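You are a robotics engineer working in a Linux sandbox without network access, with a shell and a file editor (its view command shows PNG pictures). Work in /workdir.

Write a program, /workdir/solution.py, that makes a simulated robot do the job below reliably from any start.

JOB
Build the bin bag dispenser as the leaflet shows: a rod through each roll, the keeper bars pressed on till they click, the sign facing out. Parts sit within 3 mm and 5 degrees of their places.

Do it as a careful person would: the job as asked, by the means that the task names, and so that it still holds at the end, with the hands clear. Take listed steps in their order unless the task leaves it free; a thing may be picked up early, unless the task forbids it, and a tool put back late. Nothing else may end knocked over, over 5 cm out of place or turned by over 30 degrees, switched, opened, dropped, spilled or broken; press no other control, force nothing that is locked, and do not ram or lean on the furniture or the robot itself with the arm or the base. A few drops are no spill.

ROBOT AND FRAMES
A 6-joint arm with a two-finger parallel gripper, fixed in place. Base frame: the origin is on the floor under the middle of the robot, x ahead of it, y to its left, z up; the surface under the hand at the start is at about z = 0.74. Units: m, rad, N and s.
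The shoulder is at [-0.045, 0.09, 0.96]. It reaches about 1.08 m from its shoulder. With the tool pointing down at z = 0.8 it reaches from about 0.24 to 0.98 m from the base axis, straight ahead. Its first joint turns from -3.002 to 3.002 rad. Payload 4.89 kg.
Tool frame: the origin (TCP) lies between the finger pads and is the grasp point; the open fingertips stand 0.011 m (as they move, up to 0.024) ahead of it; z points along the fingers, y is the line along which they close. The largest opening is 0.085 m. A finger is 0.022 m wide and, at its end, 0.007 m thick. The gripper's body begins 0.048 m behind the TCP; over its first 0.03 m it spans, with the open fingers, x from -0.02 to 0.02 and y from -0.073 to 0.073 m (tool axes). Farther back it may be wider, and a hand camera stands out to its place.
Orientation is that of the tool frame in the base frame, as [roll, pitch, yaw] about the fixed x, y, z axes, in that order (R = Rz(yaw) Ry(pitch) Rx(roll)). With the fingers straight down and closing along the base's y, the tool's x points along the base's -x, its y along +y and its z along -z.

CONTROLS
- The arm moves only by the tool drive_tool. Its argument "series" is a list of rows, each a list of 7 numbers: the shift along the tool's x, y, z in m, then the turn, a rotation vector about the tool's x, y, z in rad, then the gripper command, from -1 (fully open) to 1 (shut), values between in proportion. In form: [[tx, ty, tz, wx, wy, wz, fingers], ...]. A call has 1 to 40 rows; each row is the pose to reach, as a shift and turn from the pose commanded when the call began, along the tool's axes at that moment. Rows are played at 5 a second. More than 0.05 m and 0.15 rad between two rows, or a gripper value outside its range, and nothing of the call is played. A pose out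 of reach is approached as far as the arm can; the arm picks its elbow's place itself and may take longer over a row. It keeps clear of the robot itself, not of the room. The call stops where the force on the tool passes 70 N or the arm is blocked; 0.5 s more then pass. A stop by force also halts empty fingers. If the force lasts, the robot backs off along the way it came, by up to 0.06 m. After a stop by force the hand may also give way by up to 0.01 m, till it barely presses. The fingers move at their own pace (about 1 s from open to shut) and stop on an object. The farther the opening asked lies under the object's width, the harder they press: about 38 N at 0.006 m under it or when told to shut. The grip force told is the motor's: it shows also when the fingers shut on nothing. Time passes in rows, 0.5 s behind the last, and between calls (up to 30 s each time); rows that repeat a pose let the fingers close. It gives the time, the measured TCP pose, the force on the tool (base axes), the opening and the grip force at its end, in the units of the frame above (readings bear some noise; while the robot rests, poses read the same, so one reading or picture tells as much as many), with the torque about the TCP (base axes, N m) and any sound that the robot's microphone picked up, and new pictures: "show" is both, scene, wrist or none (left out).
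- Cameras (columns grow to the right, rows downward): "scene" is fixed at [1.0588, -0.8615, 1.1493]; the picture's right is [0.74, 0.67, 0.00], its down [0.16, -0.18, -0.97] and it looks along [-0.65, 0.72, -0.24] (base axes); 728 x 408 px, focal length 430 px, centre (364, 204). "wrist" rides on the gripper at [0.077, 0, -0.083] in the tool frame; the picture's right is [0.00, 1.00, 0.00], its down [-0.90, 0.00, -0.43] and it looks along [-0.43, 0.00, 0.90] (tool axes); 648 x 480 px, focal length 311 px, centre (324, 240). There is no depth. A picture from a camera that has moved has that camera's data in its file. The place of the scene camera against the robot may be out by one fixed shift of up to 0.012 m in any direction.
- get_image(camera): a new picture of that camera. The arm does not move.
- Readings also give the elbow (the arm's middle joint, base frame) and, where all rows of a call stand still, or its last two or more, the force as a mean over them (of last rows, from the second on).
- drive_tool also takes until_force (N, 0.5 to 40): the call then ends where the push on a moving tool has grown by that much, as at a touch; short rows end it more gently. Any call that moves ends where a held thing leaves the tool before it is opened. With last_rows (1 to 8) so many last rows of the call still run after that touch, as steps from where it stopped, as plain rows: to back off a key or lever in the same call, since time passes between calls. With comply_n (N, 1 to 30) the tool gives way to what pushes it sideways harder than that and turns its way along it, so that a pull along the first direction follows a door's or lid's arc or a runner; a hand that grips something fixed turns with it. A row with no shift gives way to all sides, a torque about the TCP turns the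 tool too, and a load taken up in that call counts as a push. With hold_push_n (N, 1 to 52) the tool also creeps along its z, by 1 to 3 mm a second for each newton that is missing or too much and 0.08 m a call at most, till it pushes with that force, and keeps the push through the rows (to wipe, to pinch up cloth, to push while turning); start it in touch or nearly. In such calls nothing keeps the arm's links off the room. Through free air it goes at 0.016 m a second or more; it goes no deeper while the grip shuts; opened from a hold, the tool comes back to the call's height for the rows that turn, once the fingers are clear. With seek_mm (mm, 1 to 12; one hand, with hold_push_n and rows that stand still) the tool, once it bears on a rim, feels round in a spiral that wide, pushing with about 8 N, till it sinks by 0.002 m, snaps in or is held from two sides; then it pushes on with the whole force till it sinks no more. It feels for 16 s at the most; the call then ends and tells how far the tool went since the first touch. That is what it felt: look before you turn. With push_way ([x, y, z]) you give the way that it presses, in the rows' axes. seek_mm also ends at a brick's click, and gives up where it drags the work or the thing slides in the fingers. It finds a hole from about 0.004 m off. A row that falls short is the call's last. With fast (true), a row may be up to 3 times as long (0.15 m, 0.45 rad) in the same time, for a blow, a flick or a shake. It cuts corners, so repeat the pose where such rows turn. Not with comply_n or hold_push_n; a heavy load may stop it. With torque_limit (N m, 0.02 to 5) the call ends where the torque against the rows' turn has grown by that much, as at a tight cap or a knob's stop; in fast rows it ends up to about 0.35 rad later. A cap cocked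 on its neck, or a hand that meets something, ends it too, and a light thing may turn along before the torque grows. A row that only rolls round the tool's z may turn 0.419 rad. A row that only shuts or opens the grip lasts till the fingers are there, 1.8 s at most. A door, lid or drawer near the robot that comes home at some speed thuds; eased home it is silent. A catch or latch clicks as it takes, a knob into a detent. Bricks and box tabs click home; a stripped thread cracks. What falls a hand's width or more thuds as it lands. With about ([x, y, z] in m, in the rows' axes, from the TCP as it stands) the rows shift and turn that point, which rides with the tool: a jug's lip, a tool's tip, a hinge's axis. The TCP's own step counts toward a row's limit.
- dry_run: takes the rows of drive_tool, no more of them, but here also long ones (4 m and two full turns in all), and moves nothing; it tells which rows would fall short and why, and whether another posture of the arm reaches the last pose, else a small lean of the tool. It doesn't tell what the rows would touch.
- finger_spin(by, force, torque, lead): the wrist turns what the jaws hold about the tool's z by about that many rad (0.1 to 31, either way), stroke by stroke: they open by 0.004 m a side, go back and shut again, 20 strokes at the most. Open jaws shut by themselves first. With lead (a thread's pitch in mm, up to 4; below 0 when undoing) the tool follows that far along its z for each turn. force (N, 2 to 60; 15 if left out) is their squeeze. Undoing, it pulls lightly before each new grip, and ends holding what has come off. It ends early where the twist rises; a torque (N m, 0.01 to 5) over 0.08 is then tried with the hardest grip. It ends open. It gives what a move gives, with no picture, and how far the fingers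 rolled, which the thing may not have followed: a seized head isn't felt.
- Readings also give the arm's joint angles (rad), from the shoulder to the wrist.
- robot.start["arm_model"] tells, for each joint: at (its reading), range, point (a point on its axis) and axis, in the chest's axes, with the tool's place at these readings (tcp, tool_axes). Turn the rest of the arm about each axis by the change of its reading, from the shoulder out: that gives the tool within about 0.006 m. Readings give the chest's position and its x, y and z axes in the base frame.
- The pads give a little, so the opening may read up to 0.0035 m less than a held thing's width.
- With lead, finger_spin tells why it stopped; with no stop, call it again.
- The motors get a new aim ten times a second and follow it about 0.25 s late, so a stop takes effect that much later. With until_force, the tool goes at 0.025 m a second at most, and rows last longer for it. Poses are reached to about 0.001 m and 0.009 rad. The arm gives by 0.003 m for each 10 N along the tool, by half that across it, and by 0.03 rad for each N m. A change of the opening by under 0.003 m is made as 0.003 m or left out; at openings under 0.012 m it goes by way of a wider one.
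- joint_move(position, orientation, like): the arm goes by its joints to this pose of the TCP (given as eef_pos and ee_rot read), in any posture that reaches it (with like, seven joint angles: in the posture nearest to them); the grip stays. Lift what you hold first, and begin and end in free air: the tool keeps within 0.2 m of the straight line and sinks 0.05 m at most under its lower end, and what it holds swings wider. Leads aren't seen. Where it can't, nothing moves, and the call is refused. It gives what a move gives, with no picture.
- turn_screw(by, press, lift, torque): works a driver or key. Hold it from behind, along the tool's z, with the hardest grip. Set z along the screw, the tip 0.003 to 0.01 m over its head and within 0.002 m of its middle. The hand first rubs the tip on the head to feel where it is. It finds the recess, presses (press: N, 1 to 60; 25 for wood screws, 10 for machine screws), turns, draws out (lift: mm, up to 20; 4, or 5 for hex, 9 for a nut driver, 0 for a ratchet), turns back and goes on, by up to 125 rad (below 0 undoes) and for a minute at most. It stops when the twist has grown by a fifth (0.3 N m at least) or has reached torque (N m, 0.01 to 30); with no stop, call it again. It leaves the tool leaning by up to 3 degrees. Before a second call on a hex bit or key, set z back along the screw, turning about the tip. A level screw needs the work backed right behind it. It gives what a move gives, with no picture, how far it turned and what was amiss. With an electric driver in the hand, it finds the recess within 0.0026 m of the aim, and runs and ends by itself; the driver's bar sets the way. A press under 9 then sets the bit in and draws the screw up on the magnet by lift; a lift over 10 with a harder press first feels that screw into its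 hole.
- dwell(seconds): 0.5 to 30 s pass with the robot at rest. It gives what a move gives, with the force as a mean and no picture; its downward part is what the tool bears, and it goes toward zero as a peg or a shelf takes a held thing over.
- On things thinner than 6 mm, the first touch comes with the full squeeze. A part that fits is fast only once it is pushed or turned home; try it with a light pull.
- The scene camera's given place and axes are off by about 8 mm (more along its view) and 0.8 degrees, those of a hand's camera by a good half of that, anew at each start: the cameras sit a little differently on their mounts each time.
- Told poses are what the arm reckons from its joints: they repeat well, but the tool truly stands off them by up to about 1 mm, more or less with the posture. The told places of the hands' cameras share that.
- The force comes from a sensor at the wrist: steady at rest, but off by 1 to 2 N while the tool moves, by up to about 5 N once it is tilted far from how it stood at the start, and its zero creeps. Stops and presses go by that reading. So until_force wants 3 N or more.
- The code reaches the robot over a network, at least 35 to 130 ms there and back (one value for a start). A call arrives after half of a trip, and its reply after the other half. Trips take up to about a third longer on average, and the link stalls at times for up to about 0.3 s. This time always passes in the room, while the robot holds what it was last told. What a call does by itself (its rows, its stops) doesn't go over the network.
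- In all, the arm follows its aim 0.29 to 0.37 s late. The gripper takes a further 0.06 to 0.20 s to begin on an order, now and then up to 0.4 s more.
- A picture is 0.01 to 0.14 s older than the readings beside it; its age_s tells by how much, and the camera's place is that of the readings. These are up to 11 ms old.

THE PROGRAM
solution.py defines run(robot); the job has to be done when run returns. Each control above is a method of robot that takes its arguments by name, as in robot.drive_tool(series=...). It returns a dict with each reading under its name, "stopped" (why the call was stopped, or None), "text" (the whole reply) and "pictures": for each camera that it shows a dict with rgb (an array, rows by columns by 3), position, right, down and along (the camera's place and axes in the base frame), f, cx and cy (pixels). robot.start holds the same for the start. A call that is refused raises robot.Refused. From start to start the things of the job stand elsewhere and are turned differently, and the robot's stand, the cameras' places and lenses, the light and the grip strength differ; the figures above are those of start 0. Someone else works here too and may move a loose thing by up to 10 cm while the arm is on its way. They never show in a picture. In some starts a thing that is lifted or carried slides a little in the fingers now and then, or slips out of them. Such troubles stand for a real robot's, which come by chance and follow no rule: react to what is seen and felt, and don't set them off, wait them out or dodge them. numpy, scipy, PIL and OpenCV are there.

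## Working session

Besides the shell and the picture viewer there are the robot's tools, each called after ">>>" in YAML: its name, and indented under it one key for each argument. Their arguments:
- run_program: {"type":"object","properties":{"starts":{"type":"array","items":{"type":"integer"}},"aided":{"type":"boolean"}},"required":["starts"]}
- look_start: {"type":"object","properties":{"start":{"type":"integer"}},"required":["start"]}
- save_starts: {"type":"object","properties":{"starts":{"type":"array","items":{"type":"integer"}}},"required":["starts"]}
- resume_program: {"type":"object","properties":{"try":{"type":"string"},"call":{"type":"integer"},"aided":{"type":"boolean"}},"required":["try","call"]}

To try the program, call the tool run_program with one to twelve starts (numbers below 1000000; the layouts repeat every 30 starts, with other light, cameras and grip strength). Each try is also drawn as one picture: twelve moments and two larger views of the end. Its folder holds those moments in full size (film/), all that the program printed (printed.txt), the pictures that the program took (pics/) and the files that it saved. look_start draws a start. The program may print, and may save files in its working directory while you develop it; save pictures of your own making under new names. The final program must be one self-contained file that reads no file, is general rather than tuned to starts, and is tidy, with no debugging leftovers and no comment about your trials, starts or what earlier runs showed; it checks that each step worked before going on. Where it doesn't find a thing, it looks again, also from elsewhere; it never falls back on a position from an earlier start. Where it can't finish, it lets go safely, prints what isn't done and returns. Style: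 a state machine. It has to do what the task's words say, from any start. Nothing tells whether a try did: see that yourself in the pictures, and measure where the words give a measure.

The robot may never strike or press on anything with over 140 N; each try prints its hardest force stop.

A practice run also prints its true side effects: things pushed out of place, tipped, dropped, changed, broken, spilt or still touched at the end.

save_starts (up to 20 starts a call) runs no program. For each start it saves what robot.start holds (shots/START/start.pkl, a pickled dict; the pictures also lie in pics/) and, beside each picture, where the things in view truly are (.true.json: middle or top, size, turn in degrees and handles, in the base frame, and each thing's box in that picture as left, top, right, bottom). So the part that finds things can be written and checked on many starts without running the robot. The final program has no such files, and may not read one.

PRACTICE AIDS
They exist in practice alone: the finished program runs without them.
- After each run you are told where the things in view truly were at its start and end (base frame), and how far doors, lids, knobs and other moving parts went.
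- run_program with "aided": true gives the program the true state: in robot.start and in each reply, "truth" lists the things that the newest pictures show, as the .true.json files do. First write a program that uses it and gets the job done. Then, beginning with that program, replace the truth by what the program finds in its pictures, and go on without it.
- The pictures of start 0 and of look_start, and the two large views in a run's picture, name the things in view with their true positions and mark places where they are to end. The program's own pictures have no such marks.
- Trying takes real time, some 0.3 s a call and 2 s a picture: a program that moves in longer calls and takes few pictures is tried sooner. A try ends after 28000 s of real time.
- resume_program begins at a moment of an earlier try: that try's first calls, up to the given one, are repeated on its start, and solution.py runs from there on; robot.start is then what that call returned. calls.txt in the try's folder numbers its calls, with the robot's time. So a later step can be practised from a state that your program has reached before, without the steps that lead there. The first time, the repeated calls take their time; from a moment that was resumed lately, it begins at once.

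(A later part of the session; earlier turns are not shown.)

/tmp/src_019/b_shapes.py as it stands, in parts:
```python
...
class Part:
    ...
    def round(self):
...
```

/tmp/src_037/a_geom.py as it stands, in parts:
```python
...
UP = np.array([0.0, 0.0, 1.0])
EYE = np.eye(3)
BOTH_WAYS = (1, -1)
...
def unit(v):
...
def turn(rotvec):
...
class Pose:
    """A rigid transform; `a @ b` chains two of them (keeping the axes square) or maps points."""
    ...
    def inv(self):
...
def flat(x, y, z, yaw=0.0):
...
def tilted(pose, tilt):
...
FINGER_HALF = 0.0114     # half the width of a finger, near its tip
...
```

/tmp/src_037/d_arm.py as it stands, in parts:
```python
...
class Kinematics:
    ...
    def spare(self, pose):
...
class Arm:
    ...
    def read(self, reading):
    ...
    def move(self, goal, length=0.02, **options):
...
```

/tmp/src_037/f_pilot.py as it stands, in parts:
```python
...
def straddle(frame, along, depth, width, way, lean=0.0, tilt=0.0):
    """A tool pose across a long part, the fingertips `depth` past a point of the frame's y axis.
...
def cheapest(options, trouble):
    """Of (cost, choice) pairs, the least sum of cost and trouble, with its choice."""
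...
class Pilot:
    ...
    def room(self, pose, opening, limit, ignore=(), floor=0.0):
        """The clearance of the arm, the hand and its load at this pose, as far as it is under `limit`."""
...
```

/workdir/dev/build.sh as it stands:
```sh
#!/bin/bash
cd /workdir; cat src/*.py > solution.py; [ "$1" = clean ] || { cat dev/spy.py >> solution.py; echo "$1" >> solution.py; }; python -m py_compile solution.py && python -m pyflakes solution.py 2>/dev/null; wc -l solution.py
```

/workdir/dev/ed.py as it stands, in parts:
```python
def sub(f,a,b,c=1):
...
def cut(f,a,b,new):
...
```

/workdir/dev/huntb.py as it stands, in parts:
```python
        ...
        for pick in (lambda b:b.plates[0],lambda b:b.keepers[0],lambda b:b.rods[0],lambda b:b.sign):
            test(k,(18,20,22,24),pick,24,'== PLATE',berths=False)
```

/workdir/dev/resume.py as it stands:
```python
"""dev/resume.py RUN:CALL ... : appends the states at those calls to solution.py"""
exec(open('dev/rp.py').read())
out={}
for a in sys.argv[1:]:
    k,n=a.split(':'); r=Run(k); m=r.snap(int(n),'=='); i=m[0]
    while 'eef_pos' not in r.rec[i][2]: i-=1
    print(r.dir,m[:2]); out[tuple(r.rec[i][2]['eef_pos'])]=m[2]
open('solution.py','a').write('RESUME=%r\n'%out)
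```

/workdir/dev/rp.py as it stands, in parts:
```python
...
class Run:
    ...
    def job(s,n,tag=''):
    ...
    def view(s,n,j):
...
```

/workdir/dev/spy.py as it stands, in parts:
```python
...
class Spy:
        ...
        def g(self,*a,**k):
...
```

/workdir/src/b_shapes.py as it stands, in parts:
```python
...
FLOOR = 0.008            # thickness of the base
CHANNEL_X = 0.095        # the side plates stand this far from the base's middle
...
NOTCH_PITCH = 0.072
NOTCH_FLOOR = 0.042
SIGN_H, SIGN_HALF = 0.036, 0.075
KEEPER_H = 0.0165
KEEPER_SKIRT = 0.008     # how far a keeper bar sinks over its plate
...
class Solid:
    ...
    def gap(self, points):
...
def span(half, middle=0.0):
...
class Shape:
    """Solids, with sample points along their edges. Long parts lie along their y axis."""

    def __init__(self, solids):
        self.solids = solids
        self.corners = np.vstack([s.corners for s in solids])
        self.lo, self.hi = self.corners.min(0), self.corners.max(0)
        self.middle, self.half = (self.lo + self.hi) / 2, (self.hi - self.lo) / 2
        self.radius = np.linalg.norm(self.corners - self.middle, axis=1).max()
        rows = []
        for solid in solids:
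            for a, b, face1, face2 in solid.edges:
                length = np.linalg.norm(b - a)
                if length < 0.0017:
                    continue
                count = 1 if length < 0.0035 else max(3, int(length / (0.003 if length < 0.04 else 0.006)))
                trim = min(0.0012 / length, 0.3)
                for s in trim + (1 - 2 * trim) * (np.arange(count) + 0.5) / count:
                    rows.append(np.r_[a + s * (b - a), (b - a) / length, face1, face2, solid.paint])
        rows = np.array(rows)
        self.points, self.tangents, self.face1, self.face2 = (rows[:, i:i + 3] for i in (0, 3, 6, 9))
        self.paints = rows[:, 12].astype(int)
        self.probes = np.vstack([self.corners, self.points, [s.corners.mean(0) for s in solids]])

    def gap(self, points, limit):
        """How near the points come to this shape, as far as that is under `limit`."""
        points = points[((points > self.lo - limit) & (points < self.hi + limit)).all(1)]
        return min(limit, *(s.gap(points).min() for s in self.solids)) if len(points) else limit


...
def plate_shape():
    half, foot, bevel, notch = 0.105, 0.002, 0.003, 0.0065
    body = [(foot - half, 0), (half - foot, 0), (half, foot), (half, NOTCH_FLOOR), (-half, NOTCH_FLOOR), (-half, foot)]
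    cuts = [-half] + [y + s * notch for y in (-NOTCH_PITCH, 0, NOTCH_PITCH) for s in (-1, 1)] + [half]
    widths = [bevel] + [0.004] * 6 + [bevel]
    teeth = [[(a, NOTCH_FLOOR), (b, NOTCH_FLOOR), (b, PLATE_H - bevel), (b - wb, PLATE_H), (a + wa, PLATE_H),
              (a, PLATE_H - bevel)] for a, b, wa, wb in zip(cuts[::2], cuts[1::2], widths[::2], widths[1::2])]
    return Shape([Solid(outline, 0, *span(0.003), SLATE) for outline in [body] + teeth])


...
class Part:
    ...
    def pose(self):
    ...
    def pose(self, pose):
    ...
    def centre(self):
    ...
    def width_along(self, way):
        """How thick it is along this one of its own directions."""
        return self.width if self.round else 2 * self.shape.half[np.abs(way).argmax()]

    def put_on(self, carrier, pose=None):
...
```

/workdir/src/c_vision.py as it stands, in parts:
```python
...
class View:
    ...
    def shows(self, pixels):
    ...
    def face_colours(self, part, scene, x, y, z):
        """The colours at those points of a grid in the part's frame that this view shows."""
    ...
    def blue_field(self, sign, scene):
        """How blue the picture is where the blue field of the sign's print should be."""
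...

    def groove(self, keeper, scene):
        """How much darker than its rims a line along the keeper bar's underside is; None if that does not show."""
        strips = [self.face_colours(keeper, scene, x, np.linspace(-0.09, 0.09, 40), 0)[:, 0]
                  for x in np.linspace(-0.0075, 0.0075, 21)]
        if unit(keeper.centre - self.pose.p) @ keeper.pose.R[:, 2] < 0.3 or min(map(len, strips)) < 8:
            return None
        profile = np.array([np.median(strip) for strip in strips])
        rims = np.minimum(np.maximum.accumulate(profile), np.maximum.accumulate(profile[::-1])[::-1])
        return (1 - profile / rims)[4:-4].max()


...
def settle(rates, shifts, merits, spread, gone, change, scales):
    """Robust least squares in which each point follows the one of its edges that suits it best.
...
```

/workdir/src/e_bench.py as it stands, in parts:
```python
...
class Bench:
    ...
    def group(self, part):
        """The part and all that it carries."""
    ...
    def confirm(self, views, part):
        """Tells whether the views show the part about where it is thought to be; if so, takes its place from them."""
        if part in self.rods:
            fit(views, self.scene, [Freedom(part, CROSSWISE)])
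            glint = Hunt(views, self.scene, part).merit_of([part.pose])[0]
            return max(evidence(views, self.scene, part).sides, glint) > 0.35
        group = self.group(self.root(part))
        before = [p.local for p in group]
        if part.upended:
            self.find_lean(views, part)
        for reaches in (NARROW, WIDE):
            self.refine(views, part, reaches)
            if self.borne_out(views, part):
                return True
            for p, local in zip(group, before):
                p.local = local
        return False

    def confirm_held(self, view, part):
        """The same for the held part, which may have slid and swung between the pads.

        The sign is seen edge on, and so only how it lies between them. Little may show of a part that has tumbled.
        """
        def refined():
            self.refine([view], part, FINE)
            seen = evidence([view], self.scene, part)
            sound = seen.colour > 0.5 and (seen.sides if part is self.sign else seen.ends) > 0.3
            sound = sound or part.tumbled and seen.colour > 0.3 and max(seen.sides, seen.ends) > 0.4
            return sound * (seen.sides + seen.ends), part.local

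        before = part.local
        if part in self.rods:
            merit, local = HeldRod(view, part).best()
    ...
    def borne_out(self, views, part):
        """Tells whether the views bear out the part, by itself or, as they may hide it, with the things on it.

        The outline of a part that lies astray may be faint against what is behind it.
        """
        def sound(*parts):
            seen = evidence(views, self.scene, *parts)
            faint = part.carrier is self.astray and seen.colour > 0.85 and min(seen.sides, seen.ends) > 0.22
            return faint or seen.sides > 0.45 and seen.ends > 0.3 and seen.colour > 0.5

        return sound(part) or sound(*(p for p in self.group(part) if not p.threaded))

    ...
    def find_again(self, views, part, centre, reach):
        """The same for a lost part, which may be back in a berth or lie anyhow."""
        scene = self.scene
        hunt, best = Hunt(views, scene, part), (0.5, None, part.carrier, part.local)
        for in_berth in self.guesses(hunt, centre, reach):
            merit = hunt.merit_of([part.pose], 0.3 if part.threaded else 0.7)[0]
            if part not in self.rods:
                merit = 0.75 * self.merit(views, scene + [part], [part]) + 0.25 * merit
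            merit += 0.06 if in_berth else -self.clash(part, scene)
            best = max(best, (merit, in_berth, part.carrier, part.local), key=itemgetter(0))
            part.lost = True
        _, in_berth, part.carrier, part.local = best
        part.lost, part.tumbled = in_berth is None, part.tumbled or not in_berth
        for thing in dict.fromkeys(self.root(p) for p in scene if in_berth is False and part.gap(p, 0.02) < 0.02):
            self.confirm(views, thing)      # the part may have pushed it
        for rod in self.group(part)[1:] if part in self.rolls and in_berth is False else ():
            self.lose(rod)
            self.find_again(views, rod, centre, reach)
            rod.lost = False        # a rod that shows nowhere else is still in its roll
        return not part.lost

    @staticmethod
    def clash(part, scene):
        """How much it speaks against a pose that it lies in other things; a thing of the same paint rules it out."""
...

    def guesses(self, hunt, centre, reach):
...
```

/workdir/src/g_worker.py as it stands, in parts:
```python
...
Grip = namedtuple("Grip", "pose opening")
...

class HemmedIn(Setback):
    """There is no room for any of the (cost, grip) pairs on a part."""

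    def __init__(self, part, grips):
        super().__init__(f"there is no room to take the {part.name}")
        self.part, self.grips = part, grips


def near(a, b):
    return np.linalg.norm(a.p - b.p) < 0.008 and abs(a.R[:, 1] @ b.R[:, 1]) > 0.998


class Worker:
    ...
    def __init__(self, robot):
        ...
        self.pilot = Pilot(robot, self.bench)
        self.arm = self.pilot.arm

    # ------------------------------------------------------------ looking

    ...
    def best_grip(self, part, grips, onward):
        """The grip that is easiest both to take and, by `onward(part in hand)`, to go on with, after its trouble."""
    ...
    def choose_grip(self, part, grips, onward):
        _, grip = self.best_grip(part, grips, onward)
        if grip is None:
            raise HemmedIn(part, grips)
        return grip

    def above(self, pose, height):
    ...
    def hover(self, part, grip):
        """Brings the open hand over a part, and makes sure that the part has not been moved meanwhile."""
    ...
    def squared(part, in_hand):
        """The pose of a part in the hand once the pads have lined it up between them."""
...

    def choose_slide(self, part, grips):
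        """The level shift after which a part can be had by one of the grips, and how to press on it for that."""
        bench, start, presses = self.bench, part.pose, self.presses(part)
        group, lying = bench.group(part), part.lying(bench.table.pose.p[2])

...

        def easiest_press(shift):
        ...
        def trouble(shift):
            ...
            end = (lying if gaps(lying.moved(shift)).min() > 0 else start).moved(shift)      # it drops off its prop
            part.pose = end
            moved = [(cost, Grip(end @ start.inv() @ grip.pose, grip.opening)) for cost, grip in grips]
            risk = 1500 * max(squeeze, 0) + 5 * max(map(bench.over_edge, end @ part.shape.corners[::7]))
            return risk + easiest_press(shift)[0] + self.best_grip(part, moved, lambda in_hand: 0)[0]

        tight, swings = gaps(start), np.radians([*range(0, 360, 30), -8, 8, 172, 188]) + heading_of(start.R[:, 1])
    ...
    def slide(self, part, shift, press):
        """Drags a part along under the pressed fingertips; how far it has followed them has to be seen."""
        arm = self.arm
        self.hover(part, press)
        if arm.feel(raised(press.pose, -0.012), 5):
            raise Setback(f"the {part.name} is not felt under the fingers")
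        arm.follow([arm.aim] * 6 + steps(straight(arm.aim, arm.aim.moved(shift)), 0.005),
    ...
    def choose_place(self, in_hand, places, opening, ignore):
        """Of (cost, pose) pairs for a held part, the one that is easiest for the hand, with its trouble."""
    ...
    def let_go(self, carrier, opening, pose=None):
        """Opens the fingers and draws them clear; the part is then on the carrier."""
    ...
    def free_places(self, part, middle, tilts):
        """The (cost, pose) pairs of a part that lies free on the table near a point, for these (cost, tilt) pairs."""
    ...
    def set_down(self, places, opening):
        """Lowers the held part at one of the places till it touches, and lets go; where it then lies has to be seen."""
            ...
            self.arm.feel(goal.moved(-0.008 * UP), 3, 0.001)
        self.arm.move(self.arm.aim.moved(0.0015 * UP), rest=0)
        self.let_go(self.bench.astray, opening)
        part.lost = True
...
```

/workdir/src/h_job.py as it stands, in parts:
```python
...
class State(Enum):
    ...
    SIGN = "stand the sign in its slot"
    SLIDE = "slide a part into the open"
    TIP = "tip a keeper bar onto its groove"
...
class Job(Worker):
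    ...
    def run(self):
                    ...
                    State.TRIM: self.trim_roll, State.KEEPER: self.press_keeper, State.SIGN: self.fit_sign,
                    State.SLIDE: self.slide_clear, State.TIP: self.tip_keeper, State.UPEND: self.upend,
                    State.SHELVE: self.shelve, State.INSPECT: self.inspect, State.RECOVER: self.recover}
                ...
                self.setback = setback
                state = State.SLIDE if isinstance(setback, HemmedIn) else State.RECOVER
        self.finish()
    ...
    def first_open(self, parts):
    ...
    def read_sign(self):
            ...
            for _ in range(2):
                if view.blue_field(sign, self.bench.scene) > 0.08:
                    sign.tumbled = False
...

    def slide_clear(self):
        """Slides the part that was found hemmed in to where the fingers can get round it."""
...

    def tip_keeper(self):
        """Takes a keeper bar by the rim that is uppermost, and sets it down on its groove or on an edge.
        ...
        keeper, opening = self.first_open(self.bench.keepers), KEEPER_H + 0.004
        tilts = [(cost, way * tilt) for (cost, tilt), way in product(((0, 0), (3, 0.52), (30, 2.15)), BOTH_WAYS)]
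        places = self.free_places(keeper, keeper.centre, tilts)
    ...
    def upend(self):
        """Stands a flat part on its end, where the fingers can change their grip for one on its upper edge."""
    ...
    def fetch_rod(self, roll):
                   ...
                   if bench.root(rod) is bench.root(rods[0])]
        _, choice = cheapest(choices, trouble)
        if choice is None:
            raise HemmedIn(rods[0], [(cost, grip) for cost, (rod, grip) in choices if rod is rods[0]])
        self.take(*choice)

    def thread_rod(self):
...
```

```bash
cd /workdir; sed -n 243,250p src/c_vision.py; cat > /tmp/bl.py <<'E'
exec(open('dev/rp.py').read())
import re
from multiprocessing import Pool
def one(f):
    d=f.split('/')[1]; out=[]; txt=open(f).read()
    ms=list(re.finditer(r'seen#(\d+) sign True.*\n((?:  blue [-0-9.]+\n)+)',txt))
    if not ms: return out
    r=Run('%d_%s'%(int(d[:3]),d[9:]))
    for m in ms[:3]:
        try:
            n=int(m[1]); j=r.job(n,'seen sign'); v=r.view(n,j); s=j.bench.sign; F=[]
            for y in (-0.05,0,0.05):
                c=v.face_colours(s,j.bench.scene,-0.002,y+np.linspace(-0.018,0.018,12),np.linspace(0.006,0.03,9))
                if len(c)<5: F.append((0,0,len(c))); continue
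                R,G,B=c.T; F.append((np.percentile(np.log(B/R),70),np.percentile(np.log(G*G/(R*B))/2,70),len(c)))
            out.append((abs(F[0][0]-F[2][0]),'%s:%d %s | b %.2f %.2f %.2f g %.2f n %d %d %d'%(d,n,m[2].split()[1::2],F[0][0],F[1][0],F[2][0],F[1][1],F[0][2],F[1][2],F[2][2])))
        except Exception as e: pass
    return out
with Pool(2) as P: rs=sorted(sum(P.map(one,sorted(glob.glob('runs/0[2-9]*/log.txt'))),[]))
for a in rs[:14]: print('%.2f %s'%a)
print([round(float(a[0]),2) for a in rs[14:]])
E
OMP_NUM_THREADS=1 python /tmp/bl.py
```

```text
        return behind | ~self.shows(self.project(points)[0])

    def face_colours(self, part, scene, x, y, z):
        """The colours at those points of a grid in the part's frame that this view shows."""
        points = part.pose @ np.stack(np.meshgrid(x, y, z), -1).reshape(-1, 3)
        return self.sample(self.rgb, self.project(points[~self.hidden(points, scene)])[0][None])[0] + 0.03

    def blue_field(self, sign, scene):
0.02 040_start25:106 ['-0.04', '-0.07'] | b -0.04 -0.05 -0.06 g 0.01 n 108 108 99
0.19 040_start25:102 ['-0.00', '-0.13'] | b 0.10 -0.11 -0.09 g 0.29 n 90 108 108
0.28 041_start23:72 ['0.08'] | b 0.21 -0.09 -0.07 g 0.42 n 99 108 108
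0.36 034_start141:418 ['0.20'] | b 0.26 -0.12 -0.10 g 0.27 n 89 84 89
0.39 022_start17:512 ['0.28'] | b 0.36 -0.01 -0.03 g 0.16 n 96 96 96
0.39 022_start15:387 ['0.29'] | b 0.38 0.02 -0.01 g 0.21 n 108 108 108
0.40 022_start17:478 ['0.19'] | b 0.28 -0.12 -0.11 g 0.23 n 89 84 89
0.40 022_start15:401 ['0.31'] | b 0.40 0.05 -0.00 g 0.26 n 81 108 108
0.40 022_start17:510 ['0.28'] | b 0.37 -0.01 -0.03 g 0.19 n 96 96 96
0.40 028_start24:428 ['0.20'] | b 0.30 -0.13 -0.10 g 0.24 n 89 84 89
0.41 028_start28:385 ['0.19'] | b 0.29 -0.14 -0.12 g 0.34 n 89 84 89
0.41 034_start139:416 ['0.21'] | b 0.31 -0.10 -0.10 g 0.21 n 89 84 89
0.42 026_start10:345 ['0.11'] | b 0.18 -0.20 -0.24 g 0.25 n 89 84 88
0.42 022_start9:427 ['0.18'] | b 0.27 -0.16 -0.15 g 0.25 n 88 84 89
[0.42, 0.42, 0.43, 0.43, 0.43, 0.44, 0.44, 0.44, 0.45, 0.46, 0.46, 0.47, 0.48, 0.48, 0.48, 0.49, 0.49, 0.49, 0.49, 0.5, 0.5, 0.5, 0.51, 0.51, 0.51, 0.52, 0.52, 0.52, 0.52, 0.52, 0.52, 0.52, 0.53, 0.53, 0.53, 0.54, 0.54, 0.54, 0.55, 0.55, 0.56, 0.56, 0.56, 0.56, 0.59, 0.6, 0.6, 0.6, 0.61, 0.61, 0.62, 0.63, 0.65, 0.66, 0.66, 0.67]
```

```bash
cd /workdir; cat > /tmp/e1.py <<'E'
exec(open('dev/ed.py').read())
cut('c',"    def blue_field(self","    def groove(self",'''    def blue_field(self, sign, scene):
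        """How much bluer the sign is where its blue field should be than at the black one; 0 if no print shows."""
        fields = [np.log(self.face_colours(sign, scene, -0.002, np.linspace(*span(0.018, y), 12),
                                           np.linspace(0.006, 0.03, 9))) for y in (-0.05, 0, 0.05)]
        if min(map(len, fields)) < 10 or np.percentile(fields[1] @ (-0.5, 1, -0.5), 70) < 0.08:
            return 0.0
        return np.percentile(fields[0] @ (-1, 0, 1), 70) - np.percentile(fields[2] @ (-1, 0, 1), 70)

''')
sub('h',"view.blue_field(sign, self.bench.scene) > 0.08","view.blue_field(sign, self.bench.scene) > 0.12")
sub('g',"""        self.arm.move(self.arm.aim.moved(0.0015 * UP), rest=0)
        self.let_go(self.bench.astray""","""        self.let_go(self.bench.astray""")
sub('h',"(3, 0.52), (30, 2.15)","(3, 0.59), (30, 2.18)")
# settle
sub('e',"""        for rod in self.group(part)[1:] if part in self.rolls and in_berth is False else ():
""","""        if in_berth is False and not part.round:
            self.settle(part)
        for rod in self.group(part)[1:] if part in self.rolls and in_berth is False else ():
""")
sub('e',"""    @staticmethod
    def clash(""",'''    def settle(self, part):
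        """Takes a part to lie flat on the table if it nearly does, and nothing is there to prop it up."""
        found, lying = part.pose, part.lying(self.table.pose.p[2])
        part.pose = lying
        free = all(part.gap(other, 0.0) > -0.0015 for other in self.scene if other is not part)
        if free and np.abs(found @ part.shape.corners - lying @ part.shape.corners).max() < 0.005:
            part.put_on(self.table)
        else:
            part.pose = found

    @staticmethod
    def clash(''')
sub('e',"""        The outline of a part that lies astray may be faint against what is behind it.
""","""        The outline of a part that has tumbled may be faint against what is behind it.
""")
sub('e',"faint = part.carrier is self.astray and","faint = part.tumbled and")
# spans
sub('b',"""    \"\"\"Solids, with sample points along their edges. Long parts lie along their y axis.\"\"\"

    def __init__(self, solids):
""","""    \"\"\"Solids, with sample points along their edges. Long parts lie along their y axis.\"\"\"

    def __init__(self, solids):
""")
sub('b',"""        return self.width if self.round else 2 * self.shape.half[np.abs(way).argmax()]""",
"""        return self.width if self.round else (self.width, TOOTH, 2 * self.shape.half[2])[np.abs(way).argmax()]""")
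sub('b',"""        \"\"\"How thick it is along this one of its own directions.\"\"\"""","""        \"\"\"What the fingers span along this one of its own directions; lengthwise, that is a side plate's tooth.\"\"\"""")
sub('b',"NOTCH_FLOOR = 0.042\n","NOTCH_FLOOR = 0.042\nTOOTH = 0.059            # the length of a side plate's tooth, between two notches\n")
sub('b',"half, foot, bevel, notch = 0.105, 0.002, 0.003, 0.0065","half, foot, bevel, notch = 0.105, 0.002, 0.003, (NOTCH_PITCH - TOOTH) / 2")
# hemmed in
cut('g',"class HemmedIn(Setback):","def near(",'''class HemmedIn(Setback):
    """There is no room to take a part; `trouble(pose)` tells how hard that would be if it lay elsewhere."""

    def __init__(self, part, trouble):
        super().__init__(f"there is no room to take the {part.name}")
        self.part, self.trouble = part, trouble


''')
sub('g',"""        _, grip = self.best_grip(part, grips, onward)
        if grip is None:
            raise HemmedIn(part, grips)
        return grip
""","""        def trouble_at(pose):
            part.pose = pose
            moved = [(cost, Grip(pose @ start.inv() @ grip.pose, grip.opening)) for cost, grip in grips]
            least, part.pose = self.best_grip(part, moved, onward)[0], start
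            return least

        start, (_, grip) = part.pose, self.best_grip(part, grips, onward)
        if grip is None:
            raise HemmedIn(part, trouble_at)
        return grip
""")
sub('g',"""    def choose_slide(self, part, grips):
        \"\"\"The level shift after which a part can be had by one of the grips, and how to press on it for that.\"\"\"
""","""    def choose_slide(self, part, trouble_at):
        \"\"\"The level shift after which a part can be had, and how to press on it for that.\"\"\"
""")
sub('g',"""            part.pose = end
            moved = [(cost, Grip(end @ start.inv() @ grip.pose, grip.opening)) for cost, grip in grips]
            risk = 1500 * max(squeeze, 0) + 5 * max(map(bench.over_edge, end @ part.shape.corners[::7]))
            return risk + easiest_press(shift)[0] + self.best_grip(part, moved, lambda in_hand: 0)[0]
""","""            tried = sum(math.dist(start.p, at) < 0.015 and unit(shift) @ way > 0.8 for at, way in self.slides)
            risk = 1500 * max(squeeze, 0) + 5 * max(map(bench.over_edge, end @ part.shape.corners[::7])) + 10 * tried
            return risk + easiest_press(shift)[0] + trouble_at(end)
""")
sub('g',"""        self.hover(part, press)
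""","""        self.hover(part, press)
        self.slides.append((part.pose.p, unit(shift)))
""")
sub('g',"""        self.arm = self.pilot.arm
""","""        self.arm = self.pilot.arm
        self.slides = []         # from where, and which way, parts have been dragged
""")
cut('h',"    def slide_clear(self):","    def tip_keeper(",'''    def bring_clear(self):
        """Carries or slides the part that was found hemmed in to where the fingers can get round it."""
        bench, part, trouble_at = self.bench, self.setback.part, self.setback.trouble
        if part.on_end or part.carrier not in (bench.table, bench.astray):
            return State.RECOVER
        if part not in bench.plates or not self.carry_clear(part, trouble_at):
            self.slide(part, *self.choose_slide(part, trouble_at))
        return State.RECOVER

    def carry_clear(self, plate, trouble_at):
        """Moves a lying side plate by one of its teeth, the fingertips in its notches; tells whether it can."""
        up, opening = math.copysign(1, plate.pose.R[2, 0]), TOOTH + 0.005
        places = sorted(self.free_places(plate, plate.centre, [(0, -up * math.pi / 2)]), key=itemgetter(0))
        _, place = cheapest(places[:24], lambda pose: trouble_at(pose.moved(-0.004 * UP)))
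        teeth = [plate.pose @ Pose((up * plate.width / 2, y, NOTCH_FLOOR + 0.015), np.roll(EYE, 1, 0) * (up, 1, up))
                 for y in span(NOTCH_PITCH / 2)]
        grips = [(4 * abs(lean) + 500 * (0.007 - bite),
                  Grip(straddle(tooth, 0, bite - FINGER_HALF * math.sin(abs(lean)), TOOTH, way, lean), opening))
                 for tooth, way, lean, bite in product(teeth, BOTH_WAYS, (0, 0.2, -0.2), (0.007, 0.005))]
        trouble, grip = self.best_grip(plate, grips if place else [],
                                       lambda in_hand: self.choose_place(in_hand, [(0, place)], opening, [plate])[0])
        if trouble < 16:
            self.take(plate, grip)
            self.set_down([(0, place)], opening)
        return trouble < 16

''')
sub('h','SLIDE = "slide a part into the open"','CLEAR = "bring a part into the open"')
sub('h',"State.SLIDE: self.slide_clear","State.CLEAR: self.bring_clear")
sub('h',"state = State.SLIDE if","state = State.CLEAR if")
sub('h',"""        _, choice = cheapest(choices, trouble)
        if choice is None:
            raise HemmedIn(rods[0], [(cost, grip) for cost, (rod, grip) in choices if rod is rods[0]])
        self.take(*choice)
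""","""        _, choice = cheapest(choices, trouble)
        first = [(cost, grip) for cost, (rod, grip) in choices if rod is rods[0]]
        self.take(*choice or (rods[0], self.choose_grip(rods[0], first, lambda in_hand: 0)))
""")
E
python /tmp/e1.py; cat > /tmp/sl.py <<'E'
exec(open('dev/rp.py').read())
for name,n in (('37_20',52),('37_26',52),('39',25),('37_24',117)):
    r=Run(name); j=r.job(n,'==' ); part=next(p for p in j.bench.plates if p.carrier is j.bench.astray); t=time.time()
    def take(p,g):
        print('take',(p.pose.inv()@g.pose).p.round(4),(p.pose.R.T@g.pose.R).round(2).tolist(),g.opening); j.h=j.squared(p,g.pose.inv()@p.pose); print(j.h.p.round(4),(g.pose.inv()@p.pose).p.round(4))
    j.take=take; j.set_down=lambda pl,o: print('set',(pl[0][1]@part.shape.middle).round(3),part.centre.round(3),pl[0][1].R[2].round(2),part.pose.R[2].round(2))
    j.insert=lambda *a: None; j.slide=lambda *a: print('slide')
    try: j.upend()
    except HemmedIn as e: j.setback=e; print(name,j.bring_clear(),'%.0fs'%(time.time()-t))
E
python /tmp/sl.py
```

```text
slide
37_20 State.RECOVER 12s
slide
37_26 State.RECOVER 9s
slide
39 State.RECOVER 10s
take [ 0.015  -0.0459  0.033 ] [[-0.56, -0.0, -0.83], [-0.83, 0.0, 0.56], [0.0, 1.0, -0.0]] 0.079
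[-0.0294 -0.033   0.0383] [-0.0294 -0.033   0.0383]
```

```bash
cd /workdir; cat > /tmp/sl.py <<'E'
exec(open('dev/rp.py').read())
for name,n in (('37_20',52),('37_26',52)):
    r=Run(name); j=r.job(n,'==' ); plate=next(p for p in j.bench.plates if p.carrier is j.bench.astray); t=time.time()
    j.take=None
    try: j.upend()
    except HemmedIn as e: ta=e.trouble
    up=math.copysign(1, plate.pose.R[2, 0])
    places = sorted(j.free_places(plate, plate.centre, [(0, -up * math.pi / 2)]), key=itemgetter(0)); print(len(places),[(round(c,1),round(ta(p.moved(-0.004*UP)),1)) for c,p in places[:8]],time.time()-t)
    teeth = [plate.pose @ Pose((up * plate.width / 2, y, NOTCH_FLOOR + 0.015), np.roll(EYE, 1, 0) * (up, 1, up)) for y in span(NOTCH_PITCH / 2)]
    for tooth, way, lean, bite in product(teeth, BOTH_WAYS, (0, 0.2, -0.2), (0.007,0.005)):
        g=straddle(tooth, 0, bite - FINGER_HALF * math.sin(abs(lean)), TOOTH, way, lean)
        print(way,lean,bite,g.R[:,2].round(2),'%.3f %.4f'%(j.pilot.kinematics.spare(g),j.pilot.room(g,0.064,0.01,[plate])),end=' | ')
    print()
E
python /tmp/sl.py
```

```text
0 [] 0.3975081443786621
1 0 0.007 [-0.22  0.3  -0.93] 0.109 0.0008 | 1 0 0.005 [-0.22  0.3  -0.93] 0.108 0.0025 | 1 0.2 0.007 [-0.32  0.44 -0.84] 0.090 -0.0070 | 1 0.2 0.005 [-0.32  0.44 -0.84] 0.090 -0.0050 | 1 -0.2 0.007 [-0.11  0.14 -0.98] 0.125 0.0007 | 1 -0.2 0.005 [-0.11  0.14 -0.98] 0.125 0.0027 | -1 0 0.007 [-0.22  0.3  -0.93] 0.157 0.0008 | -1 0 0.005 [-0.22  0.3  -0.93] 0.157 0.0025 | -1 0.2 0.007 [-0.11  0.14 -0.98] 0.148 0.0007 | -1 0.2 0.005 [-0.11  0.14 -0.98] 0.149 0.0027 | -1 -0.2 0.007 [-0.32  0.44 -0.84] 0.173 0.0040 | -1 -0.2 0.005 [-0.32  0.44 -0.84] 0.173 0.0057 | 1 0 0.007 [-0.22  0.3  -0.93] 0.118 0.0008 | 1 0 0.005 [-0.22  0.3  -0.93] 0.118 0.0025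 | 1 0.2 0.007 [-0.32  0.44 -0.84] 0.101 -0.0076 | 1 0.2 0.005 [-0.32  0.44 -0.84] 0.101 -0.0056 | 1 -0.2 0.007 [-0.11  0.14 -0.98] 0.132 0.0007 | 1 -0.2 0.005 [-0.11  0.14 -0.98] 0.132 0.0027 | -1 0 0.007 [-0.22  0.3  -0.93] 0.229 0.0008 | -1 0 0.005 [-0.22  0.3  -0.93] 0.229 0.0025 | -1 0.2 0.007 [-0.11  0.14 -0.98] 0.222 0.0007 | -1 0.2 0.005 [-0.11  0.14 -0.98] 0.222 0.0027 | -1 -0.2 0.007 [-0.32  0.44 -0.84] 0.242 0.0040 | -1 -0.2 0.005 [-0.32  0.44 -0.84] 0.242 0.0057 | 
0 [] 0.2901644706726074
1 0 0.007 [-0.3   0.22 -0.93] 0.110 0.0002 | 1 0 0.005 [-0.3   0.22 -0.93] 0.110 0.0019 | 1 0.2 0.007 [-0.42  0.35 -0.84] 0.097 0.0002 | 1 0.2 0.005 [-0.42  0.35 -0.84] 0.097 0.0022 | 1 -0.2 0.007 [-0.16  0.09 -0.98] 0.120 0.0031 | 1 -0.2 0.005 [-0.16  0.09 -0.98] 0.120 0.0049 | -1 0 0.007 [-0.3   0.22 -0.93] 0.185 0.0002 | -1 0 0.005 [-0.3   0.22 -0.93] 0.185 0.0019 | -1 0.2 0.007 [-0.16  0.09 -0.98] 0.200 0.0031 | -1 0.2 0.005 [-0.16  0.09 -0.98] 0.200 0.0049 | -1 -0.2 0.007 [-0.42  0.35 -0.84] 0.166 0.0012 | -1 -0.2 0.005 [-0.42  0.35 -0.84] 0.166 0.0027 | 1 0 0.007 [-0.3   0.22 -0.93] 0.116 0.0002 | 1 0 0.005 [-0.3   0.22 -0.93] 0.115 0.0019 | 1 0.2 0.007 [-0.42  0.35 -0.84] 0.100 -0.0045 | 1 0.2 0.005 [-0.42  0.35 -0.84] 0.099 -0.0025 | 1 -0.2 0.007 [-0.16  0.09 -0.98] 0.125 0.0015 | 1 -0.2 0.005 [-0.16  0.09 -0.98] 0.125 0.0033 | -1 0 0.007 [-0.3   0.22 -0.93] 0.117 0.0002 | -1 0 0.005 [-0.3   0.22 -0.93] 0.117 0.0019 | -1 0.2 0.007 [-0.16  0.09 -0.98] 0.130 0.0015 | -1 0.2 0.005 [-0.16  0.09 -0.98] 0.130 0.0033 | -1 -0.2 0.007 [-0.42  0.35 -0.84] 0.100 0.0012 | -1 -0.2 0.005 [-0.42  0.35 -0.84] 0.099 0.0027 | 
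```

```bash
cd /workdir; cat > /tmp/e1.py <<'E'
exec(open('dev/ed.py').read())
cut('h',"        up, opening = math.copysign(1, plate.pose.R[2, 0])","        teeth = [",'''        base, up, opening = self.bench.base.pose, math.copysign(1, plate.pose.R[2, 0]), TOOTH + 0.005
        places = sorted(self.free_places(plate, plate.centre, [(0, -up * math.pi / 2)]), key=itemgetter(0))[:16]
        places += [(0, tilted(base @ flat(x, 0, FLOOR + plate.width / 2 + 0.004, yaw), -up * math.pi / 2)
                    @ Pose(-plate.shape.middle)) for x, yaw in product((0, 0.025, -0.025), (0, math.pi))]
        _, place = cheapest(places, lambda pose: trouble_at(pose.moved(-0.004 * UP)))
''')
E
python /tmp/e1.py; cat > /tmp/sl.py <<'E'
exec(open('dev/rp.py').read())
from multiprocessing import Pool
def one(name):
    r=Run(name); ms=[m for m in r.models if m[1]=='== PLATE']; out=name
    for m in (ms[0],ms[2]):
        j=r.job(m[0],'== PLATE'); b=j.bench; plate=j.first_open(b.plates); out+=' |%d'%len(j.done)
        plate.put_on(b.astray); plate.pose=b.base.pose@flat(0,0,-0.03)@Pose(R=turn((0,math.pi/2,0)))
        j.take=None
        try: j.upend()
        except HemmedIn as e: ta=e.trouble
        for x,yaw in product((0,0.025,-0.025),(0,math.pi)):
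            out+=' %.0f'%ta(tilted(b.base.pose@flat(x,0,FLOOR+0.003,yaw),-math.pi/2)@Pose(-plate.shape.middle))
    return out
with Pool(2) as P:
    for s in P.imap(one,['34_128','34_134','34_135','34_136','34_138','34_141','35_123','35_125','35_129','35_147']): print(s,flush=True)
E
OMP_NUM_THREADS=1 python /tmp/sl.py
```

```text
34_128 |0 14 14 14 14 15 15 |1 14 14 inf inf 15 15
34_134 |0 14 14 14 14 14 14 |1 16 16 inf inf 16 16
34_135 |0 14 14 14 14 14 14 |1 19 19 inf inf 19 19
34_136 |0 14 14 14 14 14 14 |1 14 14 inf inf 14 14
34_138 |0 14 14 14 14 14 14 |1 14 14 inf inf 14 14
34_141 |0 14 14 14 14 14 14 |1 14 14 inf inf 14 14
35_123 |0 14 14 14 14 14 14 |1 15 14 inf inf 15 14
35_125 |0 14 14 14 14 14 14 |1 14 14 inf inf 14 14
35_129 |0 14 14 14 14 14 14 |1 14 14 inf inf 14 14
35_147 |0 15 15 15 15 14 14 |1 15 15 inf inf 14 14
```

```bash
cd /workdir; cat > /tmp/e1.py <<'E'
exec(open('dev/ed.py').read())
sub('e',"""        if in_berth is False and not part.round:
            self.settle(part)
""","")
cut('e',"    def settle(self, part):","    @staticmethod\n    def clash(","")
sub('e',"""            if self.borne_out(views, part):
                return True
            for p, local in zip(group, before):
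                p.local = local
        return False
""",'''            if self.borne_out(views, part):
                if part.carrier is self.astray and not part.round:
                    self.settle(part)
                return True
            for p, local in zip(group, before):
                p.local = local
        return False

    def settle(self, part):
        """Takes a part to lie flat on the table or the base if it nearly does, and nothing is there to prop it up."""
        found, corners = part.pose, part.shape.corners
        for height in (0, FLOOR):
            part.pose = part.lying(self.table.pose.p[2] + height)
            gaps = {other: part.gap(other, 0.002) for other in self.scene if other is not part}
            borne = not height or self.base in gaps and self.base.shape.gap(
                (self.base.pose.inv() @ part.centre)[None] * (1, 1, 0), 0.001) < 0.001
            if borne and min(gaps.values()) > -0.0015 and np.abs(found @ corners - part.pose @ corners).max() < 0.004:
                return
            part.pose = found
''')
cut('h',"        base, up, opening = self.bench.base.pose","        teeth = [",'''        up, opening = math.copysign(1, plate.pose.R[2, 0]), TOOTH + 0.005
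        spots = [self.bench.base.pose @ flat(x, 0, FLOOR + plate.width / 2, yaw)
                 for x, yaw in product((0, 0.025, -0.025), (0, math.pi))]
        lying = [tilted(spot, -up * math.pi / 2) @ Pose(-plate.shape.middle) for spot in spots]
        places = [(trouble_at(pose), pose.moved(0.004 * UP)) for pose in lying]
''')
cut('h',"        trouble, grip = self.best_grip(plate, grips if place","    def tip_keeper(",'''        trouble, grip = self.best_grip(plate, grips, lambda held: self.choose_place(held, places, opening, [plate])[0])
        if trouble < 40:
            self.take(plate, grip)
            self.set_down(places, opening)
        return trouble < 40

''')
sub('h','"""Moves a lying side plate by one of its teeth, the fingertips in its notches; tells whether it can."""','"""Takes a lying side plate by a tooth, the fingertips in its notches, onto the base; tells whether it can."""')
E
python /tmp/e1.py; python - <<'E'
exec(open('dev/ed.py').read())
sub('e','''            gaps = {other: part.gap(other, 0.002) for other in self.scene if other is not part}
            borne = not height or self.base in gaps and self.base.shape.gap(
                (self.base.pose.inv() @ part.centre)[None] * (1, 1, 0), 0.001) < 0.001
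            if borne and min(gaps.values()) > -0.0015 and np.abs(found @ corners - part.pose @ corners).max() < 0.004:
                return
''','''            borne = not height or np.abs(self.base.pose.inv() @ part.centre).max() < CHANNEL_X
            free = all(part.gap(other, 0.0) > -0.0015 for other in self.scene if other is not part)
            if borne and free and np.abs(found @ corners - part.pose @ corners).max() < 0.004:
                return
''')
E
cat > /tmp/sl.py <<'E'
exec(open('dev/rp.py').read())
for name,n in (('37_20',52),('37_26',52),('39',25)):
    r=Run(name); j=r.job(n,'==' ); part=next(p for p in j.bench.plates if p.carrier is j.bench.astray); t=time.time()
    def take(p,g):
        print('take',(p.pose.inv()@g.pose).p.round(4),g.pose.R[:,2].round(2),g.opening); j.h=j.squared(p,g.pose.inv()@p.pose); print(j.h.p.round(4),(g.pose.inv()@p.pose).p.round(4))
    j.take=take; j.set_down=lambda pl,o: print('set',j.choose_place(j.h,pl,o,[part])[0],[round(c) for c,_ in pl if c<99])
    j.insert=lambda *a: None; j.slide=lambda *a: print('slide')
    try: j.upend()
    except HemmedIn as e: j.setback=e; print(name,j.bring_clear(),'%.0fs'%(time.time()-t))
E
python /tmp/sl.py;  dev/build.sh "ONLY=lambda j,p: p in j.bench.plates or (p in j.bench.keepers and len(j.done)>2)" && python dev/resume.py 37_22:163 37_20:48 37_26:48 37_24:103
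```

```text
take [ 0.0193 -0.036   0.0537] [-0.32  0.44 -0.84] 0.064
[-0.0565  0.036   0.0082] [-0.0565  0.036   0.0082]
set 8.92390236330998 [9, 9, 9, 9, 9, 9]
37_20 State.RECOVER 4s
take [ 0.0193 -0.036   0.0603] [-0.16  0.09 -0.98] 0.064
[-0.0553  0.036   0.0309] [-0.0553  0.036   0.0309]
set 8.92580225503836 [9, 9, 9, 9, 9, 9]
37_26 State.RECOVER 7s
take [ 0.0193 -0.036   0.0603] [-0.16  0.09 -0.98] 0.064
[-0.0553  0.036   0.0309] [-0.0553  0.036   0.0309]
set 8.92104538505963 [9, 9, 9, 9, 9, 9]
39 State.RECOVER 6s
2902 solution.py
runs/037_start22 (163, '== KEEPER')
runs/037_start20 (48, '== PLATE')
runs/037_start26 (48, '== PLATE')
runs/037_start24 (103, '== PLATE')
```

```bash
cd /workdir; dev/build.sh "ONLY=lambda j,p: p not in j.bench.rolls" && python dev/resume.py 37_22:163 37_20:48 37_26:48 37_24:103
```

```text
2902 solution.py
runs/037_start22 (163, '== KEEPER')
runs/037_start20 (48, '== PLATE')
runs/037_start26 (48, '== PLATE')
runs/037_start24 (103, '== PLATE')
```

>>> resume_program:
  try: "037_start22"
  call: 163
  aided: true

```text
start 22: the program ran to its end; ended at 602 s after 106 calls; force stops 0; side effects: none; picture: runs/042_start22/film.png
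truly, at the start (base frame, m): dispenser base middle [0.443, 0.33, 0.752], turned -50.0 degrees; side plate middle [0.527, 0.182, 0.779], turned -48.0 degrees; side plate middle [0.557, 0.149, 0.779], turned -48.0 degrees; rod middle [0.256, 0.502, 0.76], turned -50.0 degrees; black bag roll middle [0.205, 0.636, 0.822], turned -65.0 degrees; rod middle [0.282, 0.471, 0.76], turned -50.0 degrees; green bag roll middle [0.341, 0.79, 0.822], turned 119.0 degrees; rod middle [0.308, 0.441, 0.76], turned -50.0 degrees; blue bag roll middle [0.08, 0.567, 0.822], turned 80.0 degrees; colour sign middle [0.587, 0.116, 0.764], turned -138.0 degrees; keeper bar middle [0.636, 0.069, 0.748], turned -56.0 degrees; keeper bar middle [0.725, 0.013, 0.748], turned 164.0 degrees; plate rack middle [0.557, 0.149, 0.75], turned -48.0 degrees
truly, at the end (base frame, m): dispenser base middle [0.443, 0.33, 0.752], turned -50.0 degrees; side plate middle [0.512, 0.264, 0.781], turned -50.0 degrees; side plate middle [0.389, 0.408, 0.781], turned -50.0 degrees; rod middle [0.256, 0.502, 0.76], turned -50.0 degrees; black bag roll middle [0.205, 0.636, 0.822], turned -65.0 degrees; rod middle [0.282, 0.471, 0.76], turned -50.0 degrees; green bag roll middle [0.341, 0.79, 0.822], turned 119.0 degrees; rod middle [0.308, 0.441, 0.76], turned -50.0 degrees; blue bag roll middle [0.08, 0.567, 0.822], turned 80.0 degrees; colour sign middle [0.356, 0.257, 0.766], turned -50.0 degrees; keeper bar middle [0.389, 0.408, 0.815], turned 130.0 degrees; keeper bar middle [0.512, 0.264, 0.815], turned 130.0 degrees; plate rack middle [0.557, 0.149, 0.75], turned -48.0 degrees; dispenser leaflet middle [0.562, 0.581, 0.873], turned -48.0 degrees; rod rest middle [0.283, 0.47, 0.751], turned 40.0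 degrees
Not done: blue roll, green roll, black roll.
```

>>> resume_program:
  try: "037_start26"
  call: 48
  aided: true

```text
start 26: the program ran to its end; ended at 521 s after 198 calls; force stops 0; side effects: none; picture: runs/043_start26/film.png
truly, at the start (base frame, m): dispenser base middle [0.575, 0.467, 0.752], turned -36.0 degrees; side plate middle [0.717, 0.374, 0.779], turned -47.0 degrees; side plate middle [0.747, 0.341, 0.779], turned -47.0 degrees; rod middle [0.365, 0.625, 0.76], turned -38.0 degrees; black bag roll middle [0.28, 0.737, 0.822], turned 41.0 degrees; rod middle [0.396, 0.6, 0.76], turned -38.0 degrees; green bag roll middle [0.435, 0.787, 0.822], turned -147.0 degrees; rod middle [0.428, 0.576, 0.76], turned -38.0 degrees; blue bag roll middle [0.225, 0.628, 0.822], turned 9.0 degrees; colour sign middle [0.778, 0.308, 0.764], turned -137.0 degrees; keeper bar middle [0.768, 0.207, 0.748], turned -54.0 degrees; keeper bar middle [0.819, 0.131, 0.748], turned -24.0 degrees; rod rest middle [0.397, 0.6, 0.751], turned 52.0 degrees; dispenser leaflet middle [0.731, 0.672, 0.873], turned -45.0 degrees; plate rack middle [0.747, 0.341, 0.75], turned -47.0 degrees
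truly, at the end (base frame, m): dispenser base middle [0.576, 0.468, 0.752], turned -36.0 degrees; side plate middle [0.659, 0.42, 0.781], turned 144.0 degrees; side plate middle [0.505, 0.532, 0.781], turned -36.0 degrees; rod middle [0.365, 0.625, 0.76], turned -38.0 degrees; black bag roll middle [0.28, 0.737, 0.822], turned 41.0 degrees; rod middle [0.396, 0.6, 0.76], turned -38.0 degrees; green bag roll middle [0.435, 0.787, 0.822], turned -147.0 degrees; rod middle [0.428, 0.576, 0.76], turned -38.0 degrees; blue bag roll middle [0.225, 0.628, 0.822], turned 9.0 degrees; colour sign middle [0.508, 0.376, 0.766], turned -36.0 degrees; keeper bar middle [0.505, 0.532, 0.815], turned 144.0 degrees; keeper bar middle [0.659, 0.42, 0.815], turned 144.0 degrees; dispenser leaflet middle [0.731, 0.672, 0.873], turned -45.0 degrees; plate rack middle [0.748, 0.341, 0.75], turned -47.0 degrees; rod rest middle [0.397, 0.6, 0.751], turned 52.0 degrees
Setback while trying to stand a fallen part on its end: there is no room to take the side plate.
Setback while trying to press a keeper bar on: no longer in its place: keeper bar.
Not done: blue roll, green roll, black roll.
```

>>> resume_program:
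  try: "037_start20"
  call: 48
  aided: true

```text
start 20: the program ran to its end; ended at 1272 s after 546 calls; force stops 0; side effects: none; picture: runs/044_start20/film.png
truly, at the start (base frame, m): dispenser base middle [0.403, 0.398, 0.752], turned -48.0 degrees; side plate middle [0.469, 0.208, 0.779], turned -55.0 degrees; side plate middle [0.495, 0.172, 0.779], turned -55.0 degrees; rod middle [0.191, 0.553, 0.76], turned -31.0 degrees; black bag roll middle [0.388, 0.725, 0.822], turned 33.0 degrees; rod middle [0.225, 0.532, 0.76], turned -31.0 degrees; green bag roll middle [0.269, 0.801, 0.822], turned 70.0 degrees; rod middle [0.259, 0.512, 0.76], turned -31.0 degrees; blue bag roll middle [0.06, 0.592, 0.822], turned 54.0 degrees; colour sign middle [0.521, 0.135, 0.764], turned -145.0 degrees; keeper bar middle [0.625, 0.144, 0.748], turned -51.0 degrees; keeper bar middle [0.733, 0.15, 0.748], turned -56.0 degrees; plate rack middle [0.495, 0.172, 0.75], turned -55.0 degrees
truly, at the end (base frame, m): dispenser base middle [0.403, 0.399, 0.752], turned -48.0 degrees; side plate middle [0.474, 0.335, 0.781], turned 131.0 degrees; side plate middle [0.348, 0.477, 0.781], turned -49.0 degrees; rod middle [0.191, 0.553, 0.76], turned -31.0 degrees; black bag roll middle [0.388, 0.725, 0.822], turned 33.0 degrees; rod middle [0.225, 0.532, 0.76], turned -31.0 degrees; green bag roll middle [0.269, 0.801, 0.822], turned 70.0 degrees; rod middle [0.259, 0.512, 0.76], turned -31.0 degrees; blue bag roll middle [0.06, 0.592, 0.822], turned 54.0 degrees; colour sign middle [0.555, 0.179, 0.757], turned 35.0 degrees; keeper bar middle [0.348, 0.477, 0.815], turned 131.0 degrees; keeper bar middle [0.474, 0.335, 0.815], turned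 131.0 degrees; plate rack middle [0.496, 0.17, 0.75], turned -55.0 degrees; dispenser leaflet middle [0.624, 0.555, 0.873], turned -45.0 degrees
Setback while trying to stand a fallen part on its end: there is no room to take the side plate.
Setback while trying to stand a side plate in its channel: the part has slipped out of the fingers.
Setback while trying to stand a side plate in its channel: the side plate does not go home.
Setback while trying to stand the sign in its slot: the sign sits askew in the fingers.
Setback while trying to stand the sign in its slot: the sign sits askew in the fingers.
Setback while trying to stand the sign in its slot: the sign sits askew in the fingers.
Setback while trying to stand the sign in its slot: the sign sits askew in the fingers.
Setback while trying to stand the sign in its slot: the sign sits askew in the fingers.
Setback while trying to stand the sign in its slot: the sign sits askew in the fingers.
Setback while trying to get clear and look again: the part has slipped out of the fingers.
Setback while trying to stand a fallen part on its end: the part has slipped out of the fingers.
Setback while trying to stand a fallen part on its end: the fingers did not shut on the sign.
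Setback while trying to stand a fallen part on its end: the fingers did not shut on the sign.
Setback while trying to stand a fallen part on its end: the fingers did not shut on the sign.
Setback while trying to stand a fallen part on its end: the fingers did not shut on the sign.
Not done: blue roll, green roll, black roll, sign.
```

>>> resume_program:
  try: "037_start24"
  call: 103
  aided: true

```text
start 24: the program ran to its end; ended at 637 s after 167 calls; force stops 0; side effects: none; picture: runs/045_start24/film.png
truly, at the start (base frame, m): dispenser base middle [0.512, 0.417, 0.752], turned 51.0 degrees; side plate middle [0.617, 0.257, 0.779], turned -43.0 degrees; side plate middle [0.65, 0.227, 0.779], turned -43.0 degrees; rod middle [0.324, 0.602, 0.76], turned -43.0 degrees; black bag roll middle [0.293, 0.672, 0.822], turned -38.0 degrees; rod middle [0.353, 0.574, 0.76], turned -43.0 degrees; green bag roll middle [0.208, 0.595, 0.822], turned 132.0 degrees; rod middle [0.382, 0.547, 0.76], turned -43.0 degrees; blue bag roll middle [0.408, 0.764, 0.822], turned 83.0 degrees; colour sign middle [0.683, 0.196, 0.764], turned -133.0 degrees; keeper bar middle [0.726, 0.165, 0.748], turned -49.0 degrees; keeper bar middle [0.788, 0.076, 0.748], turned -7.0 degrees; rod rest middle [0.354, 0.574, 0.751], turned 47.0 degrees
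truly, at the end (base frame, m): dispenser base middle [0.512, 0.417, 0.752], turned 51.0 degrees; side plate middle [0.564, 0.497, 0.781], turned -129.0 degrees; side plate middle [0.445, 0.349, 0.781], turned 51.0 degrees; rod middle [0.324, 0.602, 0.76], turned -43.0 degrees; black bag roll middle [0.293, 0.672, 0.822], turned -38.0 degrees; rod middle [0.353, 0.574, 0.76], turned -43.0 degrees; green bag roll middle [0.208, 0.595, 0.822], turned 132.0 degrees; rod middle [0.382, 0.547, 0.76], turned -43.0 degrees; blue bag roll middle [0.408, 0.764, 0.822], turned 83.0 degrees; colour sign middle [0.6, 0.346, 0.766], turned 51.0 degrees; keeper bar middle [0.564, 0.497, 0.815], turned -129.0 degrees; keeper bar middle [0.445, 0.349, 0.815], turned -129.0 degrees; dispenser leaflet middle [0.67, 0.641, 0.873], turned -46.0 degrees; rod rest middle [0.354, 0.574, 0.751], turned 47.0 degrees; plate rack middle [0.65, 0.227, 0.75], turned -43.0 degrees
Setback while trying to press a keeper bar on: the part has slipped out of the fingers.
Not done: blue roll, green roll, black roll.
```

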